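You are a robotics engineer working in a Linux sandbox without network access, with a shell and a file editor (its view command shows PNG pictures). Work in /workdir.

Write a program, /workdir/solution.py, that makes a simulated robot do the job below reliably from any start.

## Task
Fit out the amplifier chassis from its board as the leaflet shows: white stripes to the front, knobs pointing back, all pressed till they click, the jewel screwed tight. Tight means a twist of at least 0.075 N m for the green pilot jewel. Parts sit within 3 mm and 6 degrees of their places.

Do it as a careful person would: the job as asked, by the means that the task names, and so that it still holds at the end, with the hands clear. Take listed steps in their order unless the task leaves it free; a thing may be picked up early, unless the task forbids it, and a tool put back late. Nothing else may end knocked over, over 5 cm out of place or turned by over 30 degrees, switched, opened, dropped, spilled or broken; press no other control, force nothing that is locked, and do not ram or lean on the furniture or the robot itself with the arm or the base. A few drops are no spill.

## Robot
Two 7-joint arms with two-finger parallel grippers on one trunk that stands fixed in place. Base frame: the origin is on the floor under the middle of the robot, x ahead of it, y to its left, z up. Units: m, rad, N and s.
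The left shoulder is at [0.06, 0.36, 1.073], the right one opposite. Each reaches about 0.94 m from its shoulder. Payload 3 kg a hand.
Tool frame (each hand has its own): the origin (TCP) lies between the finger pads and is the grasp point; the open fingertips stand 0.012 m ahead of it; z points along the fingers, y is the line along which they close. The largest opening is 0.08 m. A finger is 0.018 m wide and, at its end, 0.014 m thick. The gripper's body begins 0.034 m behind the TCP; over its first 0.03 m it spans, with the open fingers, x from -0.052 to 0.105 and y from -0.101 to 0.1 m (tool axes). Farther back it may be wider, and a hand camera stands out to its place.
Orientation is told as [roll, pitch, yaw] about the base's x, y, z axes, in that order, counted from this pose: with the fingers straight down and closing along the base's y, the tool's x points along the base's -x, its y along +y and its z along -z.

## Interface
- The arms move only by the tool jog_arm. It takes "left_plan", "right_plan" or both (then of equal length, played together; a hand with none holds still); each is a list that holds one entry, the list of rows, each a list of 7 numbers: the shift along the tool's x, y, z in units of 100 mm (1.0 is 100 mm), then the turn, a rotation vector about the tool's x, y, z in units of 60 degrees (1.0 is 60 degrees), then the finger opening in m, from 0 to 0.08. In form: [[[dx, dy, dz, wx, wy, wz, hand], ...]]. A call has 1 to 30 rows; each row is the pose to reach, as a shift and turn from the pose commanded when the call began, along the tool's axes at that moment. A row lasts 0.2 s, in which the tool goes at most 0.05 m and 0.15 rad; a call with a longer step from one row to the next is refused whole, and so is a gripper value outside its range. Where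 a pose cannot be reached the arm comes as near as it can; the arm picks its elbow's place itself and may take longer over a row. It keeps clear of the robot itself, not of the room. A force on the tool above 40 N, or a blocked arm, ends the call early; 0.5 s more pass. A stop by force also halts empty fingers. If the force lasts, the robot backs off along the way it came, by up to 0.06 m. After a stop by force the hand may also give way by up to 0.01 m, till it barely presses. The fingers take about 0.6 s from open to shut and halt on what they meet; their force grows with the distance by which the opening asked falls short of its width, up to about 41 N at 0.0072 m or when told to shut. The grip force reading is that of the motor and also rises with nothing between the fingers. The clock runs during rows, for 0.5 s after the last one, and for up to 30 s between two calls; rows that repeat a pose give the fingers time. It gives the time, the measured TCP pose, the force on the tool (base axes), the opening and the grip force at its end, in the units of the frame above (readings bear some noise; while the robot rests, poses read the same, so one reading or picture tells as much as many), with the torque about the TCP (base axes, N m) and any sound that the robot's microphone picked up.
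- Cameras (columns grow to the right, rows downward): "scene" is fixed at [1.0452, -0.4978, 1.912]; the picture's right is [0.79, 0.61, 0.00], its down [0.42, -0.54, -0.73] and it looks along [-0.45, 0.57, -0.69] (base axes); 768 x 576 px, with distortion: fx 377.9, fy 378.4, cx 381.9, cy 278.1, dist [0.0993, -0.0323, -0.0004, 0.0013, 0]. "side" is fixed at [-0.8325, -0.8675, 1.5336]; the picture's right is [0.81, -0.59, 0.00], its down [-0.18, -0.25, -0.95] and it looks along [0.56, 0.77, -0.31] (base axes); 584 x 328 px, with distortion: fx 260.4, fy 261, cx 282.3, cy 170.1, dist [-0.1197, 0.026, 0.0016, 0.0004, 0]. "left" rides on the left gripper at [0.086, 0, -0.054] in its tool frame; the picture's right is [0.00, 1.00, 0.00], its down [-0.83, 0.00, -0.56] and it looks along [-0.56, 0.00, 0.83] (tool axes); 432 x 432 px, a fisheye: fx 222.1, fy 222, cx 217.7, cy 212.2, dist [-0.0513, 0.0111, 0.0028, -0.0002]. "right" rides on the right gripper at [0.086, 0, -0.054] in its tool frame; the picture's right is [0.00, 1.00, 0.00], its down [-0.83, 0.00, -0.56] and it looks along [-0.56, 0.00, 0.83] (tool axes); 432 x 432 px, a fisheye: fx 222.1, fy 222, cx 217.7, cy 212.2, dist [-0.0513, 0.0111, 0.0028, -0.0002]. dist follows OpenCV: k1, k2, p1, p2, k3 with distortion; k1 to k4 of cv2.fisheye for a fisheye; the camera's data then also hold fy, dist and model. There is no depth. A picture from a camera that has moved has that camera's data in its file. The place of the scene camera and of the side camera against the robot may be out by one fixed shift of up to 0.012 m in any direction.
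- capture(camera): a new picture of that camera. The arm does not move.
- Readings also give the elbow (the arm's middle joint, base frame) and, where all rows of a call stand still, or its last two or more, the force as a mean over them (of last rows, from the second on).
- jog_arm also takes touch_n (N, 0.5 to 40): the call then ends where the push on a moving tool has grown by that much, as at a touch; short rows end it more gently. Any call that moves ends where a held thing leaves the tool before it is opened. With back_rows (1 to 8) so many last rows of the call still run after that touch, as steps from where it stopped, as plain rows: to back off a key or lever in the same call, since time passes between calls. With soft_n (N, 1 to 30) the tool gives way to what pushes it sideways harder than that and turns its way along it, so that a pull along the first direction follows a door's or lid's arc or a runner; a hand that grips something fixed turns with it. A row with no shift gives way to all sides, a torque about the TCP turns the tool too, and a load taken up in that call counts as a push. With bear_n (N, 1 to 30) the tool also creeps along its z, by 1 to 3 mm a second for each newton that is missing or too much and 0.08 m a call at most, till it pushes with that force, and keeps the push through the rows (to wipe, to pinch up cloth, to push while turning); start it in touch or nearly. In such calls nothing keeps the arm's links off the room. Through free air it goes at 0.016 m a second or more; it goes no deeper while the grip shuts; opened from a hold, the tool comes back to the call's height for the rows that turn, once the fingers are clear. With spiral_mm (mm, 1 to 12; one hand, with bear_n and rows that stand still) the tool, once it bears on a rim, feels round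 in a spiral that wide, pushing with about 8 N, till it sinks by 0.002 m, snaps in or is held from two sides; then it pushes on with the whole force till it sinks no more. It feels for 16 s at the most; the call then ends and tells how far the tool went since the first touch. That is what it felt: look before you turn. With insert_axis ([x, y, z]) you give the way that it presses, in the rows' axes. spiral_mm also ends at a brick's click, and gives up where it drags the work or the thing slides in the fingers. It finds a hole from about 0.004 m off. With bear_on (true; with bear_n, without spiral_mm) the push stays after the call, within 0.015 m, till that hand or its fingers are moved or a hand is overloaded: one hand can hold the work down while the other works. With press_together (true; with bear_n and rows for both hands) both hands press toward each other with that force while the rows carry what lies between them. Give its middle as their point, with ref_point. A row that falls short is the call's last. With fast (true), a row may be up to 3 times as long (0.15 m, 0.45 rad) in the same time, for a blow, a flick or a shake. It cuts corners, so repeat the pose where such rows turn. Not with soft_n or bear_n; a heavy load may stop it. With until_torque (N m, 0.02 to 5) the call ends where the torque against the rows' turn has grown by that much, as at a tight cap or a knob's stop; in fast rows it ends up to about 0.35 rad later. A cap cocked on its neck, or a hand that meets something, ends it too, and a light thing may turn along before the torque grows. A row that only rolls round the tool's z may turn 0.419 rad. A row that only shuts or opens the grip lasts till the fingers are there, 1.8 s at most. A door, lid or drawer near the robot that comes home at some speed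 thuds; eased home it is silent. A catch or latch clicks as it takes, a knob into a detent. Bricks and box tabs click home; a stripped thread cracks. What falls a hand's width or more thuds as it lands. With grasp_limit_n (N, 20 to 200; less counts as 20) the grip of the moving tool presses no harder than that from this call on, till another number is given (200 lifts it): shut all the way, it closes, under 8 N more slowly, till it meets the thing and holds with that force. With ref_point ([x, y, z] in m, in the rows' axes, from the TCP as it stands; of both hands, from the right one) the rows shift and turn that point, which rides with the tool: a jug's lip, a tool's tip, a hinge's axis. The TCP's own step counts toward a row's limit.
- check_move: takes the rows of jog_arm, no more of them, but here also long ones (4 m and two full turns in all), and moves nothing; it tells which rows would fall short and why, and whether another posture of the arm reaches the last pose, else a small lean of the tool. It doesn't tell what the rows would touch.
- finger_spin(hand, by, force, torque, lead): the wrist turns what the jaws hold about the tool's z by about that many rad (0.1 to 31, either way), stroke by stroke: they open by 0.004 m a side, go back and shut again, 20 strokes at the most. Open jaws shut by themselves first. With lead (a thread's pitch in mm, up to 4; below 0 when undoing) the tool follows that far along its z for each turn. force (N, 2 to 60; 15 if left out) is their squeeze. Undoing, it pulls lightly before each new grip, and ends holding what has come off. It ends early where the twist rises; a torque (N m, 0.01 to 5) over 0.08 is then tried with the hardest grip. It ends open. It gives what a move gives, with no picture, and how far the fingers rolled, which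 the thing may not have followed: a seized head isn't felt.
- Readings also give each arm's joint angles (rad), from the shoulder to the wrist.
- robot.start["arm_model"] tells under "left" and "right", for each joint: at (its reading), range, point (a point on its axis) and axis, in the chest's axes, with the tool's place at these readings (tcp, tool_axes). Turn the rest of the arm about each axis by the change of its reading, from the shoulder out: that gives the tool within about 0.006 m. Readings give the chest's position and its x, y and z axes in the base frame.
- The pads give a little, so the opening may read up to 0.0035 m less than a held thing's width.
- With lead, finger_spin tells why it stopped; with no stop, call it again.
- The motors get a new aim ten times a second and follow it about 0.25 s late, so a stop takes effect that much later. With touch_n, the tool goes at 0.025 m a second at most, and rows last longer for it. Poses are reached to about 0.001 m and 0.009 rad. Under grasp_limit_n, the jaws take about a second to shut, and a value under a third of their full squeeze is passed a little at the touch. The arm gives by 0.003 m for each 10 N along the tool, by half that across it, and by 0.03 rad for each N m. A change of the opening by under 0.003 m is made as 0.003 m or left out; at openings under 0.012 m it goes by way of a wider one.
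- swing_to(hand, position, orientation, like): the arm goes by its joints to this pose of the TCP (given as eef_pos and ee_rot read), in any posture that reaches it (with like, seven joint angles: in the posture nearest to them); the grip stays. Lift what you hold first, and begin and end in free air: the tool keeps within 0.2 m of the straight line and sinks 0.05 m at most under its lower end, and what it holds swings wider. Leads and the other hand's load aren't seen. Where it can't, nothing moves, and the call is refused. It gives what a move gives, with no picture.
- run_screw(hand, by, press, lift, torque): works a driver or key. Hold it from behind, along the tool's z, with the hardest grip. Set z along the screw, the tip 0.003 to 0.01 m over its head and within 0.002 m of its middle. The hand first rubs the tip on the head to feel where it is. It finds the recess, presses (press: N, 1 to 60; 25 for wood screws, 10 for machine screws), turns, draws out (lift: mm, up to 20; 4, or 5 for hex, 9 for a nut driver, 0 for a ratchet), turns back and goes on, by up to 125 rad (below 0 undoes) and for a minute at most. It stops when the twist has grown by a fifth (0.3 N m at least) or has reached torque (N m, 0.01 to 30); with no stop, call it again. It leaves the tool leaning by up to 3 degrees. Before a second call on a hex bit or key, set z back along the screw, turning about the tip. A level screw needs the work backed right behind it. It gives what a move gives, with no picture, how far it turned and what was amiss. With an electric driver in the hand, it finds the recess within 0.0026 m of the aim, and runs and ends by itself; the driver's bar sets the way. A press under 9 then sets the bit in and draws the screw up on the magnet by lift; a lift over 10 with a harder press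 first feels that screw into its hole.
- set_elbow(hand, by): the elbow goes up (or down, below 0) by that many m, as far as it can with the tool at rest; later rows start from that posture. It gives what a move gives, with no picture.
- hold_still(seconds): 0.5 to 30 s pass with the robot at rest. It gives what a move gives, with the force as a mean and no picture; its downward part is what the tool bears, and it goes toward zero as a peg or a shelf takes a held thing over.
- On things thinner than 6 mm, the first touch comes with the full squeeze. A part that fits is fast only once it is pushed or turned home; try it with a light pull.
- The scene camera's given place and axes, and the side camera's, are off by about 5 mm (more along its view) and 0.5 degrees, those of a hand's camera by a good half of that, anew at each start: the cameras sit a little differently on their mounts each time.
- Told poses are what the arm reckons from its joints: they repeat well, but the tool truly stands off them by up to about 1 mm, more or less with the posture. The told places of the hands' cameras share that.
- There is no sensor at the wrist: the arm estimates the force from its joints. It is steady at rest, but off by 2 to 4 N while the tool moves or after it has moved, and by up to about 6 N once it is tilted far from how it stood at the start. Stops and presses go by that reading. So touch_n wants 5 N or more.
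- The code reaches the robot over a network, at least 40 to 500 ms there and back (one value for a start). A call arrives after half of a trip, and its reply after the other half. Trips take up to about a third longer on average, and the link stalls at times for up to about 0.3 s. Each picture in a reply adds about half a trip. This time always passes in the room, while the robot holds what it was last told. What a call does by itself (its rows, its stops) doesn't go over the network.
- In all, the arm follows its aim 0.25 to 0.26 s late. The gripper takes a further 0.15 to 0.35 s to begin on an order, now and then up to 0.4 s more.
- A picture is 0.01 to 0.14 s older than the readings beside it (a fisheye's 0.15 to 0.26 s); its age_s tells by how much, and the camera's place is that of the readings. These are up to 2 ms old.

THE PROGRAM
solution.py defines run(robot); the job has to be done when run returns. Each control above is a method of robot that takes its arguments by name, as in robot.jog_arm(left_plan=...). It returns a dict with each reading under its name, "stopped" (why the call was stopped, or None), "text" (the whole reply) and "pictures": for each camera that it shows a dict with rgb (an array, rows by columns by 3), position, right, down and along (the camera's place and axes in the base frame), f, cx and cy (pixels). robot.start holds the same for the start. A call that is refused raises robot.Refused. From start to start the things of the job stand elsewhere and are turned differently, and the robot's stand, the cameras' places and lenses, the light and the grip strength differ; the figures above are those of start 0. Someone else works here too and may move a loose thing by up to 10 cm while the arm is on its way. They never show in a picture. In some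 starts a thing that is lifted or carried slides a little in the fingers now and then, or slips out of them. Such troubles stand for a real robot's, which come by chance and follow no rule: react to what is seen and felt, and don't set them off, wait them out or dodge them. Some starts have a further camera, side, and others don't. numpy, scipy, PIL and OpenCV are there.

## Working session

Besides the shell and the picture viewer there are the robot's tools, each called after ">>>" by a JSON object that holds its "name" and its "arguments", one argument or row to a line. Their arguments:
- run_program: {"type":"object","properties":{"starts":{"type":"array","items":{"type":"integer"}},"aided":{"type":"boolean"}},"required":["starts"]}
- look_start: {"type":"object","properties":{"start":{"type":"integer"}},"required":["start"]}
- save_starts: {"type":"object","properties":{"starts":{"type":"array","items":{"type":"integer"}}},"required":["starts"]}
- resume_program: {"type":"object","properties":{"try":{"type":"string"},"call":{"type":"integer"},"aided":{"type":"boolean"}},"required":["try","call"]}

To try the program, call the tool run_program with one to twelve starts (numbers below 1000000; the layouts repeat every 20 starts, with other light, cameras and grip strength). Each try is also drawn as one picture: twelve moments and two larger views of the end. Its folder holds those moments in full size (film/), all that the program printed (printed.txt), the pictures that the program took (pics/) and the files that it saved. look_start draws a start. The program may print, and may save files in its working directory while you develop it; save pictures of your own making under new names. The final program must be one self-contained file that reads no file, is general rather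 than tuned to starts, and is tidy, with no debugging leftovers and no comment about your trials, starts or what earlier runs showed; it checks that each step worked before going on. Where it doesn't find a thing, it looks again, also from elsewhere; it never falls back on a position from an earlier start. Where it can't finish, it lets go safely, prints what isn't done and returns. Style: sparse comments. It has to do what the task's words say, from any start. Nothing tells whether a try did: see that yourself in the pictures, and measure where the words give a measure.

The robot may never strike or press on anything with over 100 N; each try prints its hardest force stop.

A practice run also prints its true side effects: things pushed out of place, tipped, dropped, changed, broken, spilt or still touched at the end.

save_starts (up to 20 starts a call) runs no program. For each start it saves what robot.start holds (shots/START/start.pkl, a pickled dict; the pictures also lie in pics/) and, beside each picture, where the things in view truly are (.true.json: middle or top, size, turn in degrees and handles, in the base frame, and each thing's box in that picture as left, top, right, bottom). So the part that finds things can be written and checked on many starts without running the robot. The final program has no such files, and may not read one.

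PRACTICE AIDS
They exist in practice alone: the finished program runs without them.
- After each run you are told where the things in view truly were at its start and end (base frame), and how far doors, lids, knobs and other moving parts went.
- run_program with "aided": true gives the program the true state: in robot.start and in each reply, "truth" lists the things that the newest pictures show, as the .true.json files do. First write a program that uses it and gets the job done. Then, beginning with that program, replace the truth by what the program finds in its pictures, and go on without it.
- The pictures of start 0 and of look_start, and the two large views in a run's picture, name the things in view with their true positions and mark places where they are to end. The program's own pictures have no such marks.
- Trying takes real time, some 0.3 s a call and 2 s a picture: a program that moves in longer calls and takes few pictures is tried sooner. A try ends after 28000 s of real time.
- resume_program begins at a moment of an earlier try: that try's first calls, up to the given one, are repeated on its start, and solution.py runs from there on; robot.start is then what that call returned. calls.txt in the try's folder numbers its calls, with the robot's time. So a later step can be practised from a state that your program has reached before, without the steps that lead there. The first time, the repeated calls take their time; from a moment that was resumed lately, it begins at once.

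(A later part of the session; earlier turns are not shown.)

```bash
cd /workdir/dev; cat p4_parts.py; cat p2_arm.py
```

```text
# ---------------------------------------------------------------- finding the parts

# Colours against the deck's grey: log red/green, log blue/green, log brightness; then their spreads.
COLOURS = {
    'glass': ((0.03, -0.01, 0.20), (0.08, 0.08, 0.50)),
    'chrome': ((0.06, -0.04, 0.15), (0.08, 0.10, 0.70)),
    'steel': ((0.08, -0.08, 0.45), (0.07, 0.11, 0.50)),
    'black': ((0.10, -0.10, -1.2), (0.25, 0.30, 0.50)),
    'hollow': ((0.25, -0.35, -0.9), (0.30, 0.40, 0.55)),
    'brown': ((0.44, -0.40, -0.4), (0.12, 0.20, 0.60)),
    'oxblood': ((0.58, -0.22, -0.6), (0.20, 0.25, 0.60)),
    'blue': ((-0.12, 0.48, -0.2), (0.20, 0.25, 0.70)),
    'green': ((-0.80, -0.62, -0.2), (0.35, 0.30, 0.70)),
    'mirror': ((0.17, -0.25, 0.1), (0.20, 0.25, 0.90))}


def dome(radius, foot, top, colour):
    return [(radius * np.cos(a), foot + (top - foot) * np.sin(a), colour) for a in rad(np.arange(15, 91, 15))]


# Outlines from the middle of the seat to the top, in mm: radius, height, colour on the way there.
PROFILES = {
    JEWEL: [(5, 0, 'hollow'), (10.5, 0, 'mirror'), (10.5, 9.5, 'mirror'), (8, 10, 'mirror'),
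            *dome(8, 10, 17.4, 'green')],
    KNOB: [(10.8, 0, 'oxblood'), (10.5, 17.7, 'oxblood'), (0, 17.7, 'oxblood')],
    POWER: [(16, 0, 'black'), (16, 20, 'black'), (16, 69, 'glass'), (16, 73, 'chrome'), *dome(16, 73, 89, 'chrome')],
    RECTIFIER: [(16, 0, 'hollow'), (16, 22, 'brown'), (15, 22, 'brown'), (15, 56, 'glass'),
                *dome(15, 56, 68.4, 'chrome')],
    CAN: [(17, 0, 'black'), (17, 5, 'black'), (17, 62, 'blue'), (14.6, 63, 'blue'), (0, 63, 'steel')],
    PREAMP: [(10.5, 0, 'glass'), (10.5, 36, 'glass'), (10.5, 38.5, 'chrome'), *dome(10.5, 38.5, 45, 'chrome')],
    SHIELD: [(12.5, 0, 'hollow'), (13.8, 0, 'steel'), (13.6, 62, 'steel'), (7, 62, 'steel'), (0, 62, 'hollow')]}


@cache
def skin(kind):
    """Sample points of a kind: on its flanks, round its rims and on its faces."""
    flanks, rims, faces = [], [], []
    a, before, was = np.zeros(2), None, None
    for *b, colour in PROFILES[kind]:
        b = np.array(b) / 1000
        length = np.linalg.norm(b - a)
        normal = unit(b - a)[::-1] * [1, -1]
        if before is not None and (colour != was or normal @ before < 0.9):
            rims += [(*a, angle, *before, *normal) for angle in np.arange(0, 6.28, 0.006 / max(a[0], 0.006))]
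        count = int(np.ceil(length / 0.005))
        for t in (np.arange(count) + 0.5) / count:
            r, h = a + t * (b - a)
            flanks += [(r, h, side, *normal, length / count) for side in (-1, 1) if normal[0] > 0.1]
            faces += [(r, h, angle, *normal, r * length / count, *np.ravel(COLOURS[colour]))
                      for angle in rad(np.arange(0, 360, 45) + 22.5 * (len(faces) % 16 > 0))]
        a, before, was = b, normal, colour
    return [np.array(rows).T for rows in (flanks, rims, faces)]


def evidence(kind, view, seats, axes, rough=False):
    """For each pose: how well the edges and the colours agree, and the share of the part that is in the picture."""
    flanks, rims, faces = (rows[:, ::3 if rough else 1] for rows in skin(kind))
    slopes = view.broad_slopes if rough else view.slopes
    seats, axes = seats[:, None], axes[:, None]
    to_eye = view.eye - seats
    up = (to_eye * axes).sum(-1)
    front = unit(to_eye - up[..., None] * axes)
    out, side = (to_eye * front).sum(-1), np.cross(axes, front)

    def place(r, h, angle):
        radial = np.cos(angle)[..., None] * front + np.sin(angle)[..., None] * side
        return seats + r[:, None] * radial + h[:, None] * axes, radial

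    def facing(r, h, angle, normal):
        return normal[0] * (out * np.cos(angle) - r) + normal[1] * (up - h)

    r, h, sign, *normal, length = flanks
    cosine = (r - normal[1] * (up - h) / normal[0]) / (out + 1e-9)
    flank, radial = place(r, h, sign * np.arccos(np.clip(cosine, -1, 1)))
    flank_way = np.cross(normal[0][:, None] * radial + normal[1][:, None] * axes, unit(view.eye - flank))
    r, h, angle = rims[:3]
    rim, radial = place(r, h, angle)
    shows = np.maximum(facing(r, h, angle, rims[3:5]), facing(r, h, angle, rims[5:7])) > 0
    points, ways = np.concatenate([flank, rim], 1), np.concatenate([flank_way, np.cross(axes, radial)], 1)
    weight = np.concatenate([(np.abs(cosine) < 1) * length, shows * 0.004], 1)
    pixels = view.project(points)
    tu, tv = np.moveaxis(unit(view.project(points + 0.001 * ways) - pixels), -1, 0)
    (uu, uv, vv), valid = (np.moveaxis(x, -1, 0) for x in view.pick(pixels, slopes, view.valid[..., None]))
    across = np.sqrt(np.maximum(tv * tv * uu - 2 * tu * tv * uv + tu * tu * vv, 0))
    along = np.sqrt(np.maximum(uu + vv - across ** 2, 0))
    seen = weight * valid[0]
    edges = (seen * (across - along) / (across + along + 0.08)).sum(1) / (seen.sum(1) + 1e-9)

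    r, h, angle, *normal, area = faces[:6]
    tones, valid = view.sample(place(r, h, angle)[0], view.tones, view.valid)
    area = area * np.maximum(facing(r, h, angle, normal), 0) * valid
    alike = np.exp(-0.5 * (((tones - view.camera.grey - faces[6:9].T) / faces[9:].T) ** 2).sum(-1))
    patches = faces[6][:, None] == np.unique(faces[6])
    sizes = np.sqrt(area @ patches) + 1e-9
    return edges, ((area * alike) @ patches / sizes).sum(1) / sizes.sum(1), seen.sum(1) / (weight.sum(1) + 1e-9)


def likeness(kind, views, seats, axes, colour_weight=0.5, rough=False):
    total = shown = 0
    for view in views:
        edges, colours, share = evidence(kind, view, seats, axes, rough)
        total, shown = total + share * (edges + colour_weight * colours), shown + share
    return total / np.maximum(shown, 0.6 * min(len(views), 2))


def refine(kind, views, seat, axis, shifts, leans=(), pivot=0.0, rounds=7, count=120, colour_weight=0.3):
    """(likeness, seat, axis) of the best pose within about those shifts and leans of the given one."""
    moves = np.array([[*s, 0, 0, 0] for s in shifts] + [[0, 0, 0, *lean] for lean in leans])
    rng = np.random.default_rng(0)
    mean, spread = np.zeros(len(moves)), np.eye(len(moves))
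    for _ in range(rounds):
        tries = np.vstack([mean, rng.multivariate_normal(mean, spread, count)])
        axes = unit(axis + tries @ moves[:, 3:])
        seats = seat + tries @ moves[:, :3] + pivot * (axis - axes)
        scores = likeness(kind, views, seats, axes, colour_weight)
        top = tries[np.argsort(0.003 * (tries ** 2).sum(1) - scores)[:count // 10]]
        mean, spread = top.mean(0), np.cov(top.T).reshape(spread.shape) + 0.1 * spread
    return scores[0], seats[0], axes[0]


def hunt(kind, views, seats, axes, count):
    """The best few of many poses, by a rough look, as (seat, axis)."""
    scores = np.concatenate([likeness(kind, views, seats[k:k + 1500], axes[k:k + 1500], 1.0, True)
                             for k in range(0, len(seats), 1500)])
    middles, found = seats + axes * kind.height / 2, []
    for _ in range(count):
        k = scores.argmax()
        found.append((seats[k], axes[k]))
        scores[(np.linalg.norm(middles - middles[k], axis=1) < 0.015) & (axes @ axes[k] > 0.85)] = -1
    return found


def in_hand(view, pose, load):
    """The load as the picture shows it: a held part slides along its axis, and a tall one swings between the pads."""
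    kind, axes = load.part.kind, tool_axes(pose)

    def moved(slides, swings):
        turns = Rotation.from_rotvec(np.multiply.outer(swings, [0, 1, 0]))
        return turns.apply(load.seat + np.multiply.outer(slides, load.axis)), turns.apply(load.axis)

    slides, swings, *play = lattice(np.arange(-20, 15) / 1000, [0.0] if kind.squat else rad(np.arange(-20, 21, 2)),
                                    [-0.001, 0, 0.001], [-0.0004, 0.0004], [0.0]).reshape(-1, 5).T
    seats, ways = moved(slides, swings)
    scores = likeness(kind, [view], pose[:3] + (seats + np.transpose(play)) @ axes.T, ways @ axes.T, 0.3)
    slides, swings = slides * (np.abs(slides) > 0.0025), swings * (np.abs(swings) > rad(5))
    k = (scores - (slides != 0) * (10 * np.abs(slides) - 0.01) - 0.03 * (swings != 0)).argmax()
    return Load(load.part, *moved(slides[k], swings[k])) if scores[k] > 0.35 else load


def pointer(view, seat, axis):
    """(turn, weight) of a knob's yellow pointer."""
    top = seat + (KNOB.height + 0.0003) * axis
    outward, sideways = np.linspace(0.002, 0.0085, 14), np.linspace(-0.0024, 0.0024, 25)

    def yellow(points):
        tones, valid = view.sample(points, view.tones, view.valid)
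        return (tones @ [-1.0, -1.0, 0.4]) * (valid.min() > 0.99)

    angles = rad(np.arange(0, 360, 4))
    rays = np.median(yellow(top + outward[:, None, None] * ring(axis, angles)), 0)
    turn = angles[rays.argmax()]
    if rays.max() - np.median(rays) < 0.5:
        return 0.0, 0.0
    for _ in range(3):
        along, across = ring(axis, turn + np.array([0, np.pi / 2]))
        band = yellow(top + outward[:, None, None] * along + sideways[:, None] * across)
        band = np.maximum(band - (band.max(1, keepdims=True) + np.median(rays)) / 2, 1e-9)
        slope, offset = np.polyfit(outward, band @ sideways / band.sum(1), 1)
        turn, top = turn + slope, top + offset * across
    return wrap(turn), 0.01 * max(unit(view.eye - top) @ axis, 0) ** 2 / ((view.eye - top) ** 2).sum()


def stripe(kind, view, seat, axis):
    """(turn, weight) of a valve's or the can's white stripe."""
    angles = rad(np.arange(0, 360, 2))
    heights = np.linspace(0.012, 0.05, 12) if kind is CAN else np.linspace(0.004, 0.017, 8)
    radial = ring(axis, angles)
    points = seat + heights[:, None, None] * axis + (kind.radius + 0.0009) * radial
    tones, valid = view.sample(points, view.tones, view.valid)
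    tones = tones - view.camera.grey
    white = np.median(tones[..., 2] - np.abs(tones[..., :2]).sum(-1), 0)
    to_eye = view.eye - points.mean(0)
    facing = (radial * unit(to_eye - np.outer(to_eye @ axis, axis))).sum(-1)
    flank = np.maximum(np.roll(white, 9), np.roll(white, -9))
    ridge = np.where((facing > 0.45) & (valid.mean(0) > 0.7), white - flank, 0)
    k = ridge.argmax()
    if ridge[k] < 0.5:
        return 0.0, 0.0
    near = np.arange(k - 9, k + 10)
    bright = np.maximum(white.take(near, mode='wrap') - white[k] + 0.6 * ridge[k], 0)
    weight = min(ridge[k], 1.2) * facing[k] ** 4 * 0.02 / (to_eye[k] ** 2).sum()
    return wrap(rad(2 * np.average(near, weights=bright)) + np.pi), weight


def read_turn(kind, view, seat, axis):
    """The mark is read against the outline in the same picture, so that the camera's own error drops out."""
    sideways = unit(np.cross(axis, view.eye - seat))
    if kind is KNOB:
        return pointer(view, refine(kind, [view], seat, axis, 0.0007 * np.eye(3)[:2], rounds=4, count=60)[1], axis)
    _, seat, axis = refine(kind, [view], seat, axis, [0.0007 * sideways], [0.008 * sideways], rounds=4, count=60)
    return stripe(kind, view, seat, axis)


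def spot_leaflet(views, chassis):
    """(contrast, frame) of the white panel that leans beside the board."""
    depth, width, height = LEAFLET
    ups, acrosses = np.linspace(0.02, 0.9, 16), np.linspace(0.01, 0.3, 12)

    def border(sign, inset):
        up, across = np.r_[ups, 0 * acrosses + inset / height], np.r_[0 * ups + inset / width, acrosses]
        return np.c_[(up - 0.5) * depth, sign * (across - 0.5) * width, up * height]

    def contrast(view, middles, sign, yaw):
        (inner, seen), (outer, _) = (view.sample(middles + border(sign, inset) @ yawed(yaw).T, view.tones, view.valid)
                                     for inset in (0.004, -0.004))
        return (np.clip((inner - outer) @ [-1.0, 1.0, 1.0], -1, 1) * seen).mean(1)

    found = []
    for sign in (1, -1):
        beside = [0, sign * (BOARD[1][1] + width / 2 + 0.04), BENCH_LEVEL]
        middles = chassis.world(plan_grid(0.14, 0.06, 0.003).reshape(-1, 1, 3) + beside)
        near = [v for v in views if sign * chassis.local(v.eye)[1] > 0.1]
        for yaw in chassis.yaw + rad(np.arange(-12, 13, 1.5)):
            scores = sum(contrast(view, middles, sign, yaw) for view in near) / len(near)
            found.append((scores.max(), Frame(middles[scores.argmax(), 0], yaw)))
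    return max(found, key=lambda f: f[0])


# ---------------------------------------------------------------- the arms

class Arm:
    def __init__(self, robot, side):
        self.robot, self.side = robot, side
        self.sign = 1 if side == 'left' else -1
        self.shoulder = np.array([0.06, 0.36 * self.sign, 1.073])
        self.camera = Camera()
        self.reply = robot.start
        self.opening = min(self.width, 0.08)
        self.clicked = False
        self.load = self.source = None
        self.pose = self.measured()

    @property
    def width(self):
        return self.reply[f'{self.side}_width']

    @property
    def twisted(self):
        return abs(self.reply[f'{self.side}_joint angles'][0]) > 1.5

    def holds(self, kind):
        return self.opening == 0 and 1.3 * kind.radius < self.width < 2.6 * kind.radius

    def measured(self):
        back, roll, yaw = Rotation.from_euler('xyz', self.reply[f'{self.side}_ee_rot']).as_euler('yxz')
        return pose_at(self.reply[f'{self.side}_eef_pos'], self.wound(yaw), -back, roll)

    def wound(self, yaw):
        """The same yaw within the wrist's range."""
        middle = rad(-45) * self.sign
        return middle + wrap(yaw - middle)

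    def reach(self, poses):
        """Metres left before the arm is stretched out; below 0 also where the wrist runs out of turn."""
        x, y, z = np.moveaxis(tool_axes(poses), -1, 0)
        arm = poses[..., :3] - 0.207 * z - self.shoulder
        along = (arm * z).sum(-1)
        across = arm - along[..., None] * z
        rough = poses[..., 3] - np.arctan2(arm[..., 1], arm[..., 0])
        twist = self.sign * (rough + wrap(np.arctan2(-(across * y).sum(-1), -(across * x).sum(-1)) - rough))
        free = (twist > rad(-195)) & (twist < rad(105)) & (along < 0.5)
        return np.where(free, 0.7194 - np.hypot(np.linalg.norm(across, axis=-1) - 0.088, along), -1)

    def reaches(self, poses):
        return np.minimum(self.reach(poses), self.reach(shifted(poses, 0.07 * UP))) > 0.008

    def shape(self):
        held = [outline(self.load.part.kind, self.load.seat, self.load.axis)] if self.load else []
        return np.vstack([hand(max(self.opening, self.width)), *held])

    def ask(self, control, **arguments):
        try:
            return getattr(self.robot, control)(**arguments)
        except self.robot.Refused as refusal:
            raise Setback(f'{control} was refused: {refusal}') from None

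    def command(self, control, **arguments):
        self.reply = self.ask(control, **arguments)
        self.clicked |= 'snap' in str(self.reply.get('heard'))
        if self.load and not self.holds(self.load.part.kind):
            self.pose = self.measured()
            part, self.load, (seat, _) = self.load.part, None, self.load.at(self.pose)
            part.seat = seat
            raise Setback(f'the {part.kind.name} slipped out of the fingers')

    def play(self, poses, **options):
        """Runs through the poses, one a row; False if that ended early."""
        for first in range(0, len(poses), 30):
            batch, axes = np.array(poses[first:first + 30]), tool_axes(self.pose)
            turns = Rotation.from_matrix(axes.T @ tool_axes(batch)).as_rotvec() / rad(60)
            rows = np.c_[(batch[:, :3] - self.pose[:3]) @ axes * 10, turns, np.full(len(batch), self.opening)]
            self.command('jog_arm', **{f'{self.side}_plan': [rows.tolist()]}, **options)
            stop = self.reply['stopped']
            if stop and "on the row's line" in stop:
                way = unit(batch[-1, :3] - self.pose[:3])
                self.pose = shifted(self.pose, way * ((self.measured() - self.pose)[:3] @ way))
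                return False
            if stop or 'bear_n' in options or 'out of reach' in self.reply['text']:
                self.pose = self.measured()
                return False
            self.pose = batch[-1]
        return True

    def move(self, *stations, step=0.035, rest=1, **options):
        """Straight lines through the stations; one that is repeated makes a pause."""
        poses = [self.pose]
        for station in stations:
            way = station - poses[-1]
            count = int(np.ceil(max(np.linalg.norm(way[:3]) / step, np.linalg.norm(way[3:]) / 0.125, 1)))
            poses += list(np.linspace(poses[-1], station, count + 1)[1:])
        return self.play(poses[1:] + poses[-1:] * rest, **options)

    def shift(self, by, step=0.015, **options):
        return self.move(shifted(self.pose, by), step=step, **options)

    def settle(self):
        """In free air: takes out what is left between the pose asked for and the one measured."""
        goal = self.pose
        for _ in range(2):
            miss = self.measured() - goal
            if np.linalg.norm(miss[:3]) < 0.0008 and np.linalg.norm(miss[3:]) < 0.008:
                break
            self.pose = self.measured()
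            self.move(goal)

    def unwind(self):
        """In free air: back to the posture of the start, from which the shoulder's joints creep away."""
        self.command('swing_to', hand=self.side, position=self.reply[f'{self.side}_eef_pos'],
                     orientation=self.reply[f'{self.side}_ee_rot'], like=self.robot.start[f'{self.side}_joint angles'])
        self.pose = self.measured()

    def jaws(self, opening):
        self.opening = opening
        self.play([self.pose])

    def lower(self, goal):
        """Down till something is met; a stop far short of the goal may be a mere graze."""
        for force in (6, 9):
            if self.move(goal, step=0.004, rest=0, touch_n=force) or self.pose[2] < goal[2] + 0.02:
                break

    def down(self):
        return (-UP @ tool_axes(self.pose)).tolist()

    def feel_round(self, force, width_mm):
        """Feels for a hole in a spiral; True if it found one."""
        self.play([self.pose] * 3, bear_n=force, spiral_mm=width_mm, insert_axis=self.down())
        return self.clicked or 'sank' in self.reply['text']

    def spin(self, angle, force, torque):
        """Turns what stands between the fingers on its thread; True if the twist rose to that torque."""
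        self.command('finger_spin', hand=self.side, by=angle, force=force, torque=torque, lead=THREAD_PITCH * 1000)
        self.pose = self.measured()
        return 'rose' in self.reply['text']

    def look(self):
        picture = self.ask('capture', camera=self.side)['pictures'][self.side]
        return View(picture, self.camera).without(placed(self.measured(), box) for box in in_the_way(self.width))
```

```bash
cd /workdir/dev; cat p1_model.py; cat spy.py; cat lg; cat build.sh
```

```text
"""Fits out the valve amplifier chassis from its kit board, in the leaflet's order."""
import copy
from contextlib import suppress
from dataclasses import dataclass, field, replace
from functools import cache, cached_property, partial
from itertools import product

import cv2
import numpy as np
from scipy.ndimage import maximum_filter1d
from scipy.optimize import least_squares
from scipy.spatial import KDTree
from scipy.spatial.transform import Rotation

rad = np.radians
UP = np.array([0.0, 0.0, 1.0])


class Trouble(Exception):
    """A step cannot be finished."""


class Setback(Trouble):
    """A try failed, and another may work."""


# ---------------------------------------------------------------- the kit

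@dataclass(frozen=True)
class Kind:
    """A kind of part. Heights count from its seat, the face that it stands on."""
    name: str
    radius: float
    height: float
    grip: float        # height of the TCP
    pins: float        # how far it reaches below its seat
    cup: float         # height of its cup on the board
    travel: float      # from the rim of its place to fully home
    keyed: bool

    @property
    def opening(self):
        return 2 * self.radius + 0.013

    @property
    def squat(self):
        return self.height < 2 * self.radius


JEWEL = Kind('jewel', 0.0105, 0.017, 0.015, 0.0, 0.0, 0.004, False)
KNOB = Kind('knob', 0.011, 0.018, 0.0165, 0.0, 0.0, 0.012, True)
POWER = Kind('power valve', 0.016, 0.088, 0.070, 0.013, 0.014, 0.0125, True)
RECTIFIER = Kind('rectifier', 0.016, 0.068, 0.050, 0.013, 0.014, 0.0125, True)
CAN = Kind('filter can', 0.017, 0.063, 0.050, 0.013, 0.014, 0.0125, True)
PREAMP = Kind('preamp valve', 0.0105, 0.045, 0.032, 0.008, 0.010, 0.007, False)
SHIELD = Kind('shield', 0.014, 0.062, 0.052, 0.0, 0.0, 0.010, False)

# Chassis frame: origin mid deck, x to the back, y to the left. Rectangles are (middle, half size).
DECK = (0.09, 0.18)
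CORNER_BLOCKS = ((0.0855, 0.1755), (0.0135, 0.0135))
BOARD = ((-0.01, 0.0), (0.115, 0.36))
BOARD_LEVEL, BENCH_LEVEL = -0.048, -0.063
STRIP = -0.049
PILOT = (-0.068, 0.11)
SHAFTS = [(-0.068, -0.05), (-0.068, -0.11)]
OCTALS = [(0.0505, 0.04), (0.0505, -0.03), (-0.018, 0.075), (-0.018, 0.145)]
NOVALS = [(-0.018, -0.025), (-0.018, -0.08), (-0.018, -0.135)]
OCTAL_TOP, NOVAL_TOP = 0.014, 0.012
TRANSFORMERS = [((0.052, 0.132), (0.027, 0.046), 0.070), ((0.054, -0.125), (0.024, 0.040), 0.056)]
LETTERING = ([((-0.069, y), (0.008, 0.013)) for y in (-0.002, 0.022, 0.046, 0.07, 0.142)]
             + [((-0.084, y), (0.005, 0.016)) for _, y in SHAFTS] + [((-0.042, y), (0.005, 0.019)) for _, y in NOVALS])
LEAFLET = (0.15, 0.42, 0.263)
PEG = 0.009
THREAD_PITCH, THREAD_TURNS = 0.001, 3

# The leaflet's steps: kind, place on the deck, height of the seat over the deck.
STEPS = ([(JEWEL, PILOT, 0.006)] + [(KNOB, p, 0.002) for p in SHAFTS]
         + [(POWER, p, OCTAL_TOP) for p in OCTALS[:2]]
         + [(RECTIFIER, OCTALS[2], OCTAL_TOP), (CAN, OCTALS[3], OCTAL_TOP)]
         + [(PREAMP, p, NOVAL_TOP + 0.001) for p in NOVALS] + [(SHIELD, p, 0.002) for p in NOVALS])


@dataclass(eq=False)
class Part:
    kind: Kind
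    seat: np.ndarray = None
    axis: np.ndarray = None
    known: bool = False
    fitted: bool = False
    drags: list = field(default_factory=list)
    readings: list = field(default_factory=list)       # of its mark: (turn, weight)
    views: list = field(default_factory=list)          # that showed it as it lies now

    def put(self, seat, axis=UP, views=()):
        self.seat, self.axis, self.known, self.readings, self.views = seat, axis, True, [], list(views)

    @property
    def upright(self):
        return self.axis[2] > 0.99

    @property
    def lies(self):
        return abs(self.axis[2]) < 0.99

    @property
    def middle(self):
        return self.seat + self.axis * self.kind.height / 2

    def share(self, view):
        """How much of it the view shows."""
        return evidence(self.kind, view, self.seat[None], self.axis[None])[2][0]

    def mark(self):
        """(turn, weight); at turn 0 a stripe is to the robot and a pointer away from it."""
        if not any(weight for _, weight in self.readings):
            return 0.0, 0.0
        turns, weights = np.array(self.readings).T
        agreeing = (np.abs(wrap(turns - turns[:, None])) < rad(10)) * weights
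        weights = agreeing[agreeing.sum(1).argmax()]
        return np.angle(weights @ np.exp(1j * turns)), weights.sum()


# ---------------------------------------------------------------- geometry

@dataclass
class Frame:
    origin: np.ndarray
    yaw: float

    def at(self, xy, z=0.0):
        return self.world(np.array([xy[0], xy[1], z]))

    def world(self, points):
        return self.origin + points @ yawed(self.yaw).T

    def local(self, points):
        return (points - self.origin) @ yawed(self.yaw)


def yawed(angle):
    c, s = np.cos(angle), np.sin(angle)
    return np.array([[c, -s, 0], [s, c, 0], [0, 0, 1.0]])


def wrap(angle):
    return (angle + np.pi) % (2 * np.pi) - np.pi


def unit(v):
    return v / (np.linalg.norm(v, axis=-1, keepdims=True) + 1e-12)


def apart(a, b):
    return np.linalg.norm((a - b)[..., :2], axis=-1)


def within(points, centre, radius):
    return apart(points[..., :2], np.array(centre[:2])) < radius


def inside(points, centre, half):
    return (np.abs(points[..., :2] - centre) < half).all(-1)


def lattice(*axes):
    return np.stack(np.meshgrid(*axes, indexing='ij'), -1)


def plan_grid(half_x, half_y, pitch):
    xs, ys = (np.arange(-round(half / pitch), round(half / pitch) + 1) * pitch for half in (half_x, half_y))
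    return lattice(xs, ys, [0.0])[:, :, 0]


def box_shell(x, y, z, pitch=0.008):
    grid = lattice(*(np.linspace(a, b, int(np.ceil(abs(b - a) / pitch)) + 1) for a, b in (x, y, z)))
    inner = np.zeros(grid.shape[:3], bool)
    inner[1:-1, 1:-1, 1:-1] = True
    return grid[~inner]


def ring(axis, angles):
    """Directions round the axis; on an upright one, 0 is to the back."""
    across = unit(np.cross(axis, [1.0, 1e-6, 0]))
    return np.outer(np.cos(angles), np.cross(across, axis)) + np.outer(np.sin(angles), across)


def outline(kind, seat, axis, extra=0.0):
    heights = np.linspace(-kind.pins - extra, kind.height + extra, 9)
    hoop = (kind.radius + extra) * ring(axis, rad(np.arange(0, 360, 30)))
    return (seat + heights[:, None, None] * axis + hoop).reshape(-1, 3)


# ---------------------------------------------------------------- the hand
# A pose is [x, y, z, yaw, tilt, roll]. Tilt leans the fingers toward the yaw; roll lifts one end of the hand.

FINGERS_DOWN = np.diag([-1.0, 1.0, -1.0])
PALM = np.vstack([
    box_shell((-0.021, 0.021), (-0.102, 0.102), (-0.034, -0.05)),
    box_shell((-0.026, 0.026), (-0.102, 0.102), (-0.065, -0.13), 0.018),
    box_shell((-0.052, -0.028), (-0.017, 0.017), (-0.046, -0.087), 0.012),
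    box_shell((0.074, 0.112), (-0.013, 0.013), (-0.048, -0.09), 0.013),
    box_shell((0.03, 0.074), (-0.005, 0.005), (-0.07, -0.09), 0.015),
    box_shell((-0.045, 0.045), (-0.045, 0.045), (-0.11, -0.14), 0.03),
    box_shell((-0.055, 0.055), (-0.05, 0.05), (-0.16, -0.28), 0.03)])
FINGER = [box_shell((-0.009, 0.009), (0, 0.015), (0.012, 0.012), 0.004),
          box_shell((-0.009, 0.009), (0, 0.015), (0.006, -0.006), 0.006),
          box_shell((-0.0095, 0.0095), (0.003, 0.02), (-0.012, -0.012), 0.006),
          box_shell((-0.0105, 0.0105), (0.005, 0.027), (-0.018, -0.034), 0.008)]


def pose_at(position, yaw=0.0, tilt=0.0, roll=0.0):
    return np.array([*position, yaw, tilt, roll])


def shifted(pose, by):
    return pose + np.r_[by, 0, 0, 0]


def tool_axes(poses):
    angles = poses.reshape(-1, 6)[:, [4, 5, 3]] * [-1, 1, 1]
    return (Rotation.from_euler('yxz', angles).as_matrix() @ FINGERS_DOWN).reshape(*poses.shape[:-1], 3, 3)


def backed(poses, by):
    """The poses drawn back along the fingers."""
    return np.concatenate([poses[..., :3] - by * tool_axes(poses)[..., 2], poses[..., 3:]], -1)


def placed(poses, shape):
    return poses[..., None, :3] + shape @ np.swapaxes(tool_axes(poses), -1, -2)


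def fingers(opening, boxes=FINGER):
    return [(box + [0, opening / 2, 0]) * [1, side, 1] for box in boxes for side in (1, -1)]


def hand(opening):
    return np.vstack([PALM, *fingers(opening)])


def in_the_way(opening):
    """The pieces of the hand that its own camera sees."""
    finger = [box_shell((-0.010, 0.010), (-0.001, 0.016), (0.013, -0.008), 1),
              box_shell((-0.0115, 0.0115), (0.003, 0.029), (-0.008, -0.036), 1)]
    body = [box_shell(x, (y, y + 0.026), z, 0.02) for y in np.arange(-0.104, 0.1, 0.026)
            for x, z in (((-0.021, 0.023), (-0.033, -0.05)), ((0.02, 0.03), (-0.036, -0.13)))]
    return fingers(opening, finger) + body


@dataclass
class Load:
    """A part in a hand, with its seat and axis in the tool's frame."""
    part: Part
    seat: np.ndarray
    axis: np.ndarray

    @classmethod
    def held_at(cls, pose, part, seat, axis):
        return cls(part, (seat - pose[:3]) @ tool_axes(pose), axis @ tool_axes(pose))

    @property
    def bite(self):
        """How far the pads reach past the part's axis."""
        return np.abs(self.axis) @ [0.012, 0, 0.009] - np.linalg.norm(np.cross(self.seat, self.axis))

    @property
    def tilt(self):
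        """The hand's tilt that has the part upright."""
        return np.arctan2(-self.axis[0], -self.axis[2])

    def at(self, pose):
        return pose[..., :3] + tool_axes(pose) @ self.seat, tool_axes(pose) @ self.axis

    def pose_for(self, seat, yaw, lean=0.0):
        """The hand's pose that has the part stand on that seat, or on its edge there if it is to lean."""
        kind, pose = self.part.kind, pose_at(seat, yaw, self.tilt - lean)
        middle = kind.height / 2 * abs(np.cos(lean)) + kind.radius * abs(np.sin(lean))
        return shifted(pose, middle * UP - tool_axes(pose) @ (self.seat + kind.height / 2 * self.axis))


# ======== dev wrapper
import pickle, time, traceback, functools
np.set_printoptions(precision=1, suppress=True, linewidth=200)
NAMES = {JEWEL: 'green pilot jewel', KNOB: 'oxblood pointer knob', POWER: 'tall power valve', RECTIFIER: 'brown-based rectifier valve',
         CAN: 'blue filter can', PREAMP: 'small preamp valve', SHIELD: 'valve shield'}
LOG = open('log.txt', 'w'); _print = print
class S: loud = 0; t = 0; n = 0; truth = []; job = None; depth = 0; tag = ''; lifts = 0; keep = True; seed = 0; drop = None; chance = staticmethod(lambda kind: None)
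def out(*a, loud=False):
    line = f'{S.t:6.1f} ' + '  ' * S.depth + ' '.join(map(str, a)); _print(line, file=LOG, flush=True)
    if loud and S.loud < 2: S.loud += 1; _print(' '.join(line.split())[:120])
def print(*a): out('>>', *a, loud=str(a[0]).startswith('FAILED') or 'not done' in str(a[0]))
def P(p): return f"{np.array(p[:3])*1000}{np.degrees(p[3:]).round().astype(int) if len(p) > 3 else ''}"
def true_of(kind, near):
    ts = [t for t in S.truth if t['name'] == NAMES[kind]]
    return min(ts, key=lambda t: np.linalg.norm(np.array(t['centre']) - near), default=None)
def versus(kind, seat, axis, turn=None):
    mid = seat + axis * (kind.height - kind.pins) / 2; t = true_of(kind, mid)
    if not t: return '(no truth)'
    return f"err {(mid - t['centre']) * 1000} truth yaw {t.get('yaw', 0) + 90:.0f} tilt {t.get('tilt')}" + ('' if turn is None else f' est {np.degrees(turn[0]):.1f} w {turn[1]:.2f}')
def inject(robot, k):
    side, left, opening = S.drop; rows = k.get(side + '_plan', [None])[0]
    if rows is None or rows[0][6] > 0 or 'touch_n' in k or 'bear_n' in k:
        if rows is not None and S.tag != 'take': S.drop = None
        return robot.jog_arm(**k)
    rows = np.array(rows); path = np.cumsum(np.linalg.norm(np.diff(rows[:, :3], axis=0, prepend=0), axis=1)) / 10
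    if path[-1] < left: S.drop = side, left - path[-1], opening; return robot.jog_arm(**k)
    i = int(np.argmax(path >= left)); rows = rows[np.minimum(np.arange(min(i + 2, 30)), min(i + 1, len(rows) - 1))]; rows[i:, 6] = opening; S.drop = None
    r = robot.jog_arm(**{side + '_plan': [rows.tolist()]}); out('DROP at', P(r[side + '_eef_pos']), r.get('heard'))
    r = robot.jog_arm(**{side + '_plan': [[[0.0] * 7]]}); r['stopped'] = 'the held thing left the tool'; return r
class Spy:
    def __init__(s, robot): s.r = robot; s.start = robot.start; s.Refused = robot.Refused; s.last = robot.start
    def __getattr__(s, name):
        def call(**k):
            r = inject(s.r, k) if name == 'jog_arm' and S.drop else getattr(s.r, name)(**k)
            if name == 'capture':
                S.n += 1; S.truth = r.get('truth', [])
                if S.keep: pickle.dump({**s.last, **r, 'tag': S.tag}, open(f'v{S.n:03d}.pkl', 'wb'))
                return r
            S.t = r.get('time', S.t); s.last = r
            extra = [l[:75] for l in r['text'].split('\n') if not l.startswith(('time', 'left_', 'right_', 'chest', 'left joints', 'right joints', 'stops so far', 'head pan'))]
            opts = {a: b for a, b in k.items() if not a.endswith('plan') and a not in ('insert_axis', 'hand', 'lead')}
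            side = k.get('hand') or ('left' if 'left_plan' in k else 'right')
            if extra or 'bear_n' in opts:
                bad = any(w in r['text'] for w in ('limit', 'blocked', 'out of reach', 'short', 'thud', 'crack'))
                out('.', side[0], opts, P(r[side + '_eef_pos']), r[side + '_wrist_force'], r[side + '_width'], *extra, '!!' * bad)
            return r
        return call
def wrapped(cls, name, before=None, after=None):
    f = getattr(cls, name)
    @functools.wraps(f)
    def g(*a, **k):
        if before: out(name, before(*a, **k))
        S.depth += 1; old, S.tag = S.tag, name; t0 = time.process_time()
        try: r = f(*a, **k)
        finally: S.depth -= 1; S.tag = old
        if after:
            text = after(r, *a, **k)
            if text: out(f'{name} #{S.n} ({time.process_time() - t0:.0f}s)', text)
        return r
    setattr(cls, name, g)
def chassis_err(scene):
    t = [t for t in S.truth if t['name'] == 'amplifier chassis']
    return f"chassis {P(scene.chassis.origin)} {np.degrees(scene.chassis.yaw):.2f}" + (f" truth {np.array(t[0]['centre']) * 1000 + [1.5, 0, -11]} {t[0]['yaw'] + 90}" if t else '')
def dump(scene, name):
    pickle.dump((scene.chassis.origin, scene.chassis.yaw, scene.leaflet and (scene.leaflet.origin, scene.leaflet.yaw), scene.cups, scene.marks[7:],
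                 [(p.kind.name, p.seat, p.axis, p.known, p.fitted, p.readings) for p in scene.parts], [(a.camera.mount, a.camera.grey) for a in S.job.arms]), open(name, 'wb'))
_put = Part.put
def put(self, seat, axis=UP, views=()):
    _put(self, seat, axis, views)
    if S.tag in ('search', 'lift'): out('found', self.kind.name, P(seat), axis.round(2).tolist() if axis[2] < 1 else '', versus(self.kind, seat, axis))
Part.put = put
wrapped(Job, 'find_chassis', after=lambda r, j: chassis_err(j.scene) + f' leaflet {j.scene.leaflet and P(j.scene.leaflet.origin)}')
wrapped(Job, 'calibrate', after=lambda r, j, *a: chassis_err(j.scene))
wrapped(Job, 'place_leaflet', after=lambda r, j, v: f'{j.scene.leaflet and P([*j.scene.leaflet.origin, j.scene.leaflet.yaw])}')
wrapped(Job, 'look_round', after=lambda r, j, *a, **k: ' '.join(P(v.eye) for v in r))
wrapped(Scene, 'search', before=lambda s, *a, **k: dump(s, f's{S.n:03d}.pk') or [p.kind.name for p in s.parts if not p.known], after=lambda r, s, *a, **k: f'missing {[p.kind.name for p in s.parts if not p.known]} doubtful {[(round(x, 2), P(s.chassis.at(c))) for x, c in r]}')
wrapped(Scene, 'check', after=lambda r, s, v: s.strayed() and f'strayed {[(p.kind.name, versus(p.kind, p.seat, p.axis)) for p in s.strayed()]}')
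wrapped(Job, 'plan', after=lambda l, j, p, s: f'{p.kind.name} {P(p.seat)} ' + (f"{l.arm.side} take/put/tilt/turn {np.degrees([l.take, l.put, l.tilt, l.turn]).round()} rest {None if l.rest is None else P(l.rest)}" if l else 'NONE') + f' mark {np.degrees(p.mark()[0]):.0f} {p.mark()[1]:.2f}')
wrapped(Job, 'take', before=lambda j, a, p, pose, lead: f'{p.kind.name} #{S.n} {P(pose)} ' + versus(p.kind, p.seat, p.axis, p.mark() if p.kind.keyed else None))
wrapped(Job, 'inspect', after=lambda r, j, a, *x, **k: f'tilt {np.degrees(a.load.tilt):.1f} grip {-a.load.seat @ a.load.axis * 1000:.1f} ' + versus(a.load.part.kind, *a.load.at(a.measured())))
wrapped(Job, 'bring', after=lambda r, j, *a: f'home {P(r)} ' + chassis_err(j.scene))
wrapped(Job, 'confirm', after=lambda r, j, a, p: p.kind.name + ' ' + versus(p.kind, p.seat, UP, p.mark() if p.kind.keyed else None) + ('' if a.clicked or p.kind is JEWEL else ' !! NO CLICK'))
for n in ('lift', 'drag', 'make_room'): wrapped(Job, n, before=lambda j, p, **k: dump(j.scene, f'u{S.n:03d}.pk') or f'!! {p.kind.name} {P(p.seat)} {p.axis.round(2).tolist()} {k}', after=lambda r, *a, **k: not r and 'no')
wrapped(Job, 'way_out', after=lambda r, *a: 'none' if r is None else P(r))
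for n in ('press_on_top', 'put_back'): wrapped(Job, n, before=lambda *a: '!!')
def held(j):
    a = next(a for a in j.arms if a.load); a.look(); return f'{a.side} tilt {np.degrees(a.load.tilt):.0f} grip {-a.load.seat @ a.load.axis * 1000:.1f} bite {a.load.bite * 1000:.1f} ' + versus(a.load.part.kind, *a.load.at(a.measured()))
wrapped(Job, 'hand_over', before=lambda j, g: held(j), after=lambda r, j, g: held(j))
wrapped(Job, 'pick')
wrapped(Part, 'share', after=lambda r, p, v: S.tag == 'pick' and r < 0.7 and f'{p.kind.name} {r:.2f}')
for n in ('set_down', 'stow'): wrapped(Job, n, before=lambda *a, **k: '')
_take = Job.take
def take(job, arm, part, pose, lead):
    _take(job, arm, part, pose, lead); S.lifts += 1; length = S.chance(part.kind)
    S.drop = length and (arm.side, length, 2 * part.kind.radius + 0.006)
Job.take = take
def loose_truth(job):
    return [(t['name'].split()[-2][:5] + t['name'].split()[-1][:3], [round(1000 * c) for c in t['centre']], t['tilt'], round(t['yaw'])) for t in S.truth if t['name'] in NAMES.values() and t['tilt'] > 4]
wrapped(Job, 'seek', after=lambda r, j, k: loose_truth(j) and f'FALLEN {loose_truth(j)}')
def restored(job, blob):
    o, y, leaf, cups, marks, parts, cams = pickle.loads(blob); s = job.scene = Scene(Frame(o, y)); s.leaflet = leaf and Frame(*leaf); s.cups = cups; s.marks = socket_marks() + marks
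    s.parts = [Part({k.name: k for k in NAMES}[n], *rest[:4], [], rest[4]) for n, *rest in parts]
    for a, c in zip(job.arms, cams): a.camera = Camera(*c)
def guarded(job, body):
    S.job = job; S.seed = sum(int(p['rgb'].sum()) for p in job.arms[0].reply.get('pictures', {}).values())
    try: body()
    except Exception as e: out(repr(e) if isinstance(e, Trouble) else traceback.format_exc()[-700:]); _print(traceback.format_exc()[-200:])
    if job.scene: dump(job.scene, 'end.pk')
def run(robot):
    job = Job(Spy(robot)); guarded(job, job.run)
#!/bin/bash
# lg RUN [from] [to]
sed 's/stopped in row [0-9]* ([a-z]* hand): the force on the tool changed.*/T/; s/stopped in row [0-9]* ([a-z]* hand)//; s/  */ /g; s/^ //' /workdir/runs/$1/log.txt | grep -v -E 'look_round|place_leaflet' | awk -v a=${2:-0} -v b=${3:-99999} '$1+0>=a && $1+0<=b || $1+0==0' | cut -c1-${W:-190}
#!/bin/bash
# build.sh [extra files...]  -> /workdir/solution.py
cd /workdir/dev; cat p1_model.py p3_camera.py p4_parts.py p2_arm.py p5_scene.py p6_job.py "$@" > ../solution.py; python3 -m py_compile ../solution.py && wc -l ../solution.py
```

```bash
cd /workdir/runs; grep -l press_on_top */log.txt | wc -l; for f in $(grep -l press_on_top */log.txt); do echo "== $f"; grep -A9 'press_on_top' $f | sed 's/stopped in row [0-9]* ([a-z]* hand): the force on the tool changed.*/T/; s/  */ /g' | grep -v -E 'look_round|place_leaflet' | grep -E 'press_on_top|touch_n.: 40|confirm|>>' | cut -c1-170; done | tail -120
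```

```text
7
== 027_start20/log.txt
 400.6 press_on_top !!
 409.0 . l {'touch_n': 40} [700.8 -56.8 974. ] [-0.6, 2.3, 1.8] 0.0 stopped in row 25 (left hand): the force on the tool passed its limit at 42 !!
 428.1 >> FAILED the knob does not show in its place
== 027_start25/log.txt
 320.0 press_on_top !!
 327.8 . l {'touch_n': 40} [695.5 3.2 966.7] [-3.0, 1.4, 1.8] 0.0099 stopped in row 26 (left hand): the force on the tool passed its limit at 42 !!
 345.2 >> FAILED the knob does not show in its place
 363.5 >> the knob slipped out of the fingers; trying again
== 027_start30/log.txt
1054.0 press_on_top !!
1060.8 . r {'touch_n': 40} [ 747.5 -28.6 1028.2] [-1.2, -0.8, 4.4] 0.0 stopped in row 20 (right hand): the force on the tool passed its limit at 4 !!
1062.3 >> FAILED the shield does not click home
== 038_start47/log.txt
1785.3 press_on_top !!
1793.8 . l {'touch_n': 40} [ 747.1 192.6 1039.8] [-0.2, -2.4, 7.4] 0.0096 stopped in row 22 (left hand): the force on the tool passed its limit at 43 !!
1795.3 >> the filter can did not click home; trying again
== 038_start49/log.txt
 976.8 press_on_top !!
 984.9 . l {'touch_n': 40} [ 748.4 192.4 1036.4] [-0.6, -1.7, 5.6] 0.0003 stopped in row 23 (left hand): the force on the tool passed its limit at 41 !!
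 996.3 >> the filter can does not show in its place; trying again
== 038_start50/log.txt
1779.8 press_on_top !!
1787.3 . r {'touch_n': 40} [ 747.5 -84.9 1019.5] [-1.7, 1.5, 2.7] 0.0008 stopped in row 23 (right hand): the force on the tool passed its limit at 4 !!
1788.7 confirm #209 (0s) shield err [-1.2 -0.7 0.7] truth yaw 259 tilt 180 !! NO CLICK
1788.7 >> fitted shield
== 046_start79/log.txt
1427.0 press_on_top !!
1436.1 confirm #150 (0s) preamp valve err [42.5 7.9 21.8] truth yaw 179 tilt 91 !! NO CLICK
1436.1 >> fitted preamp valve
```

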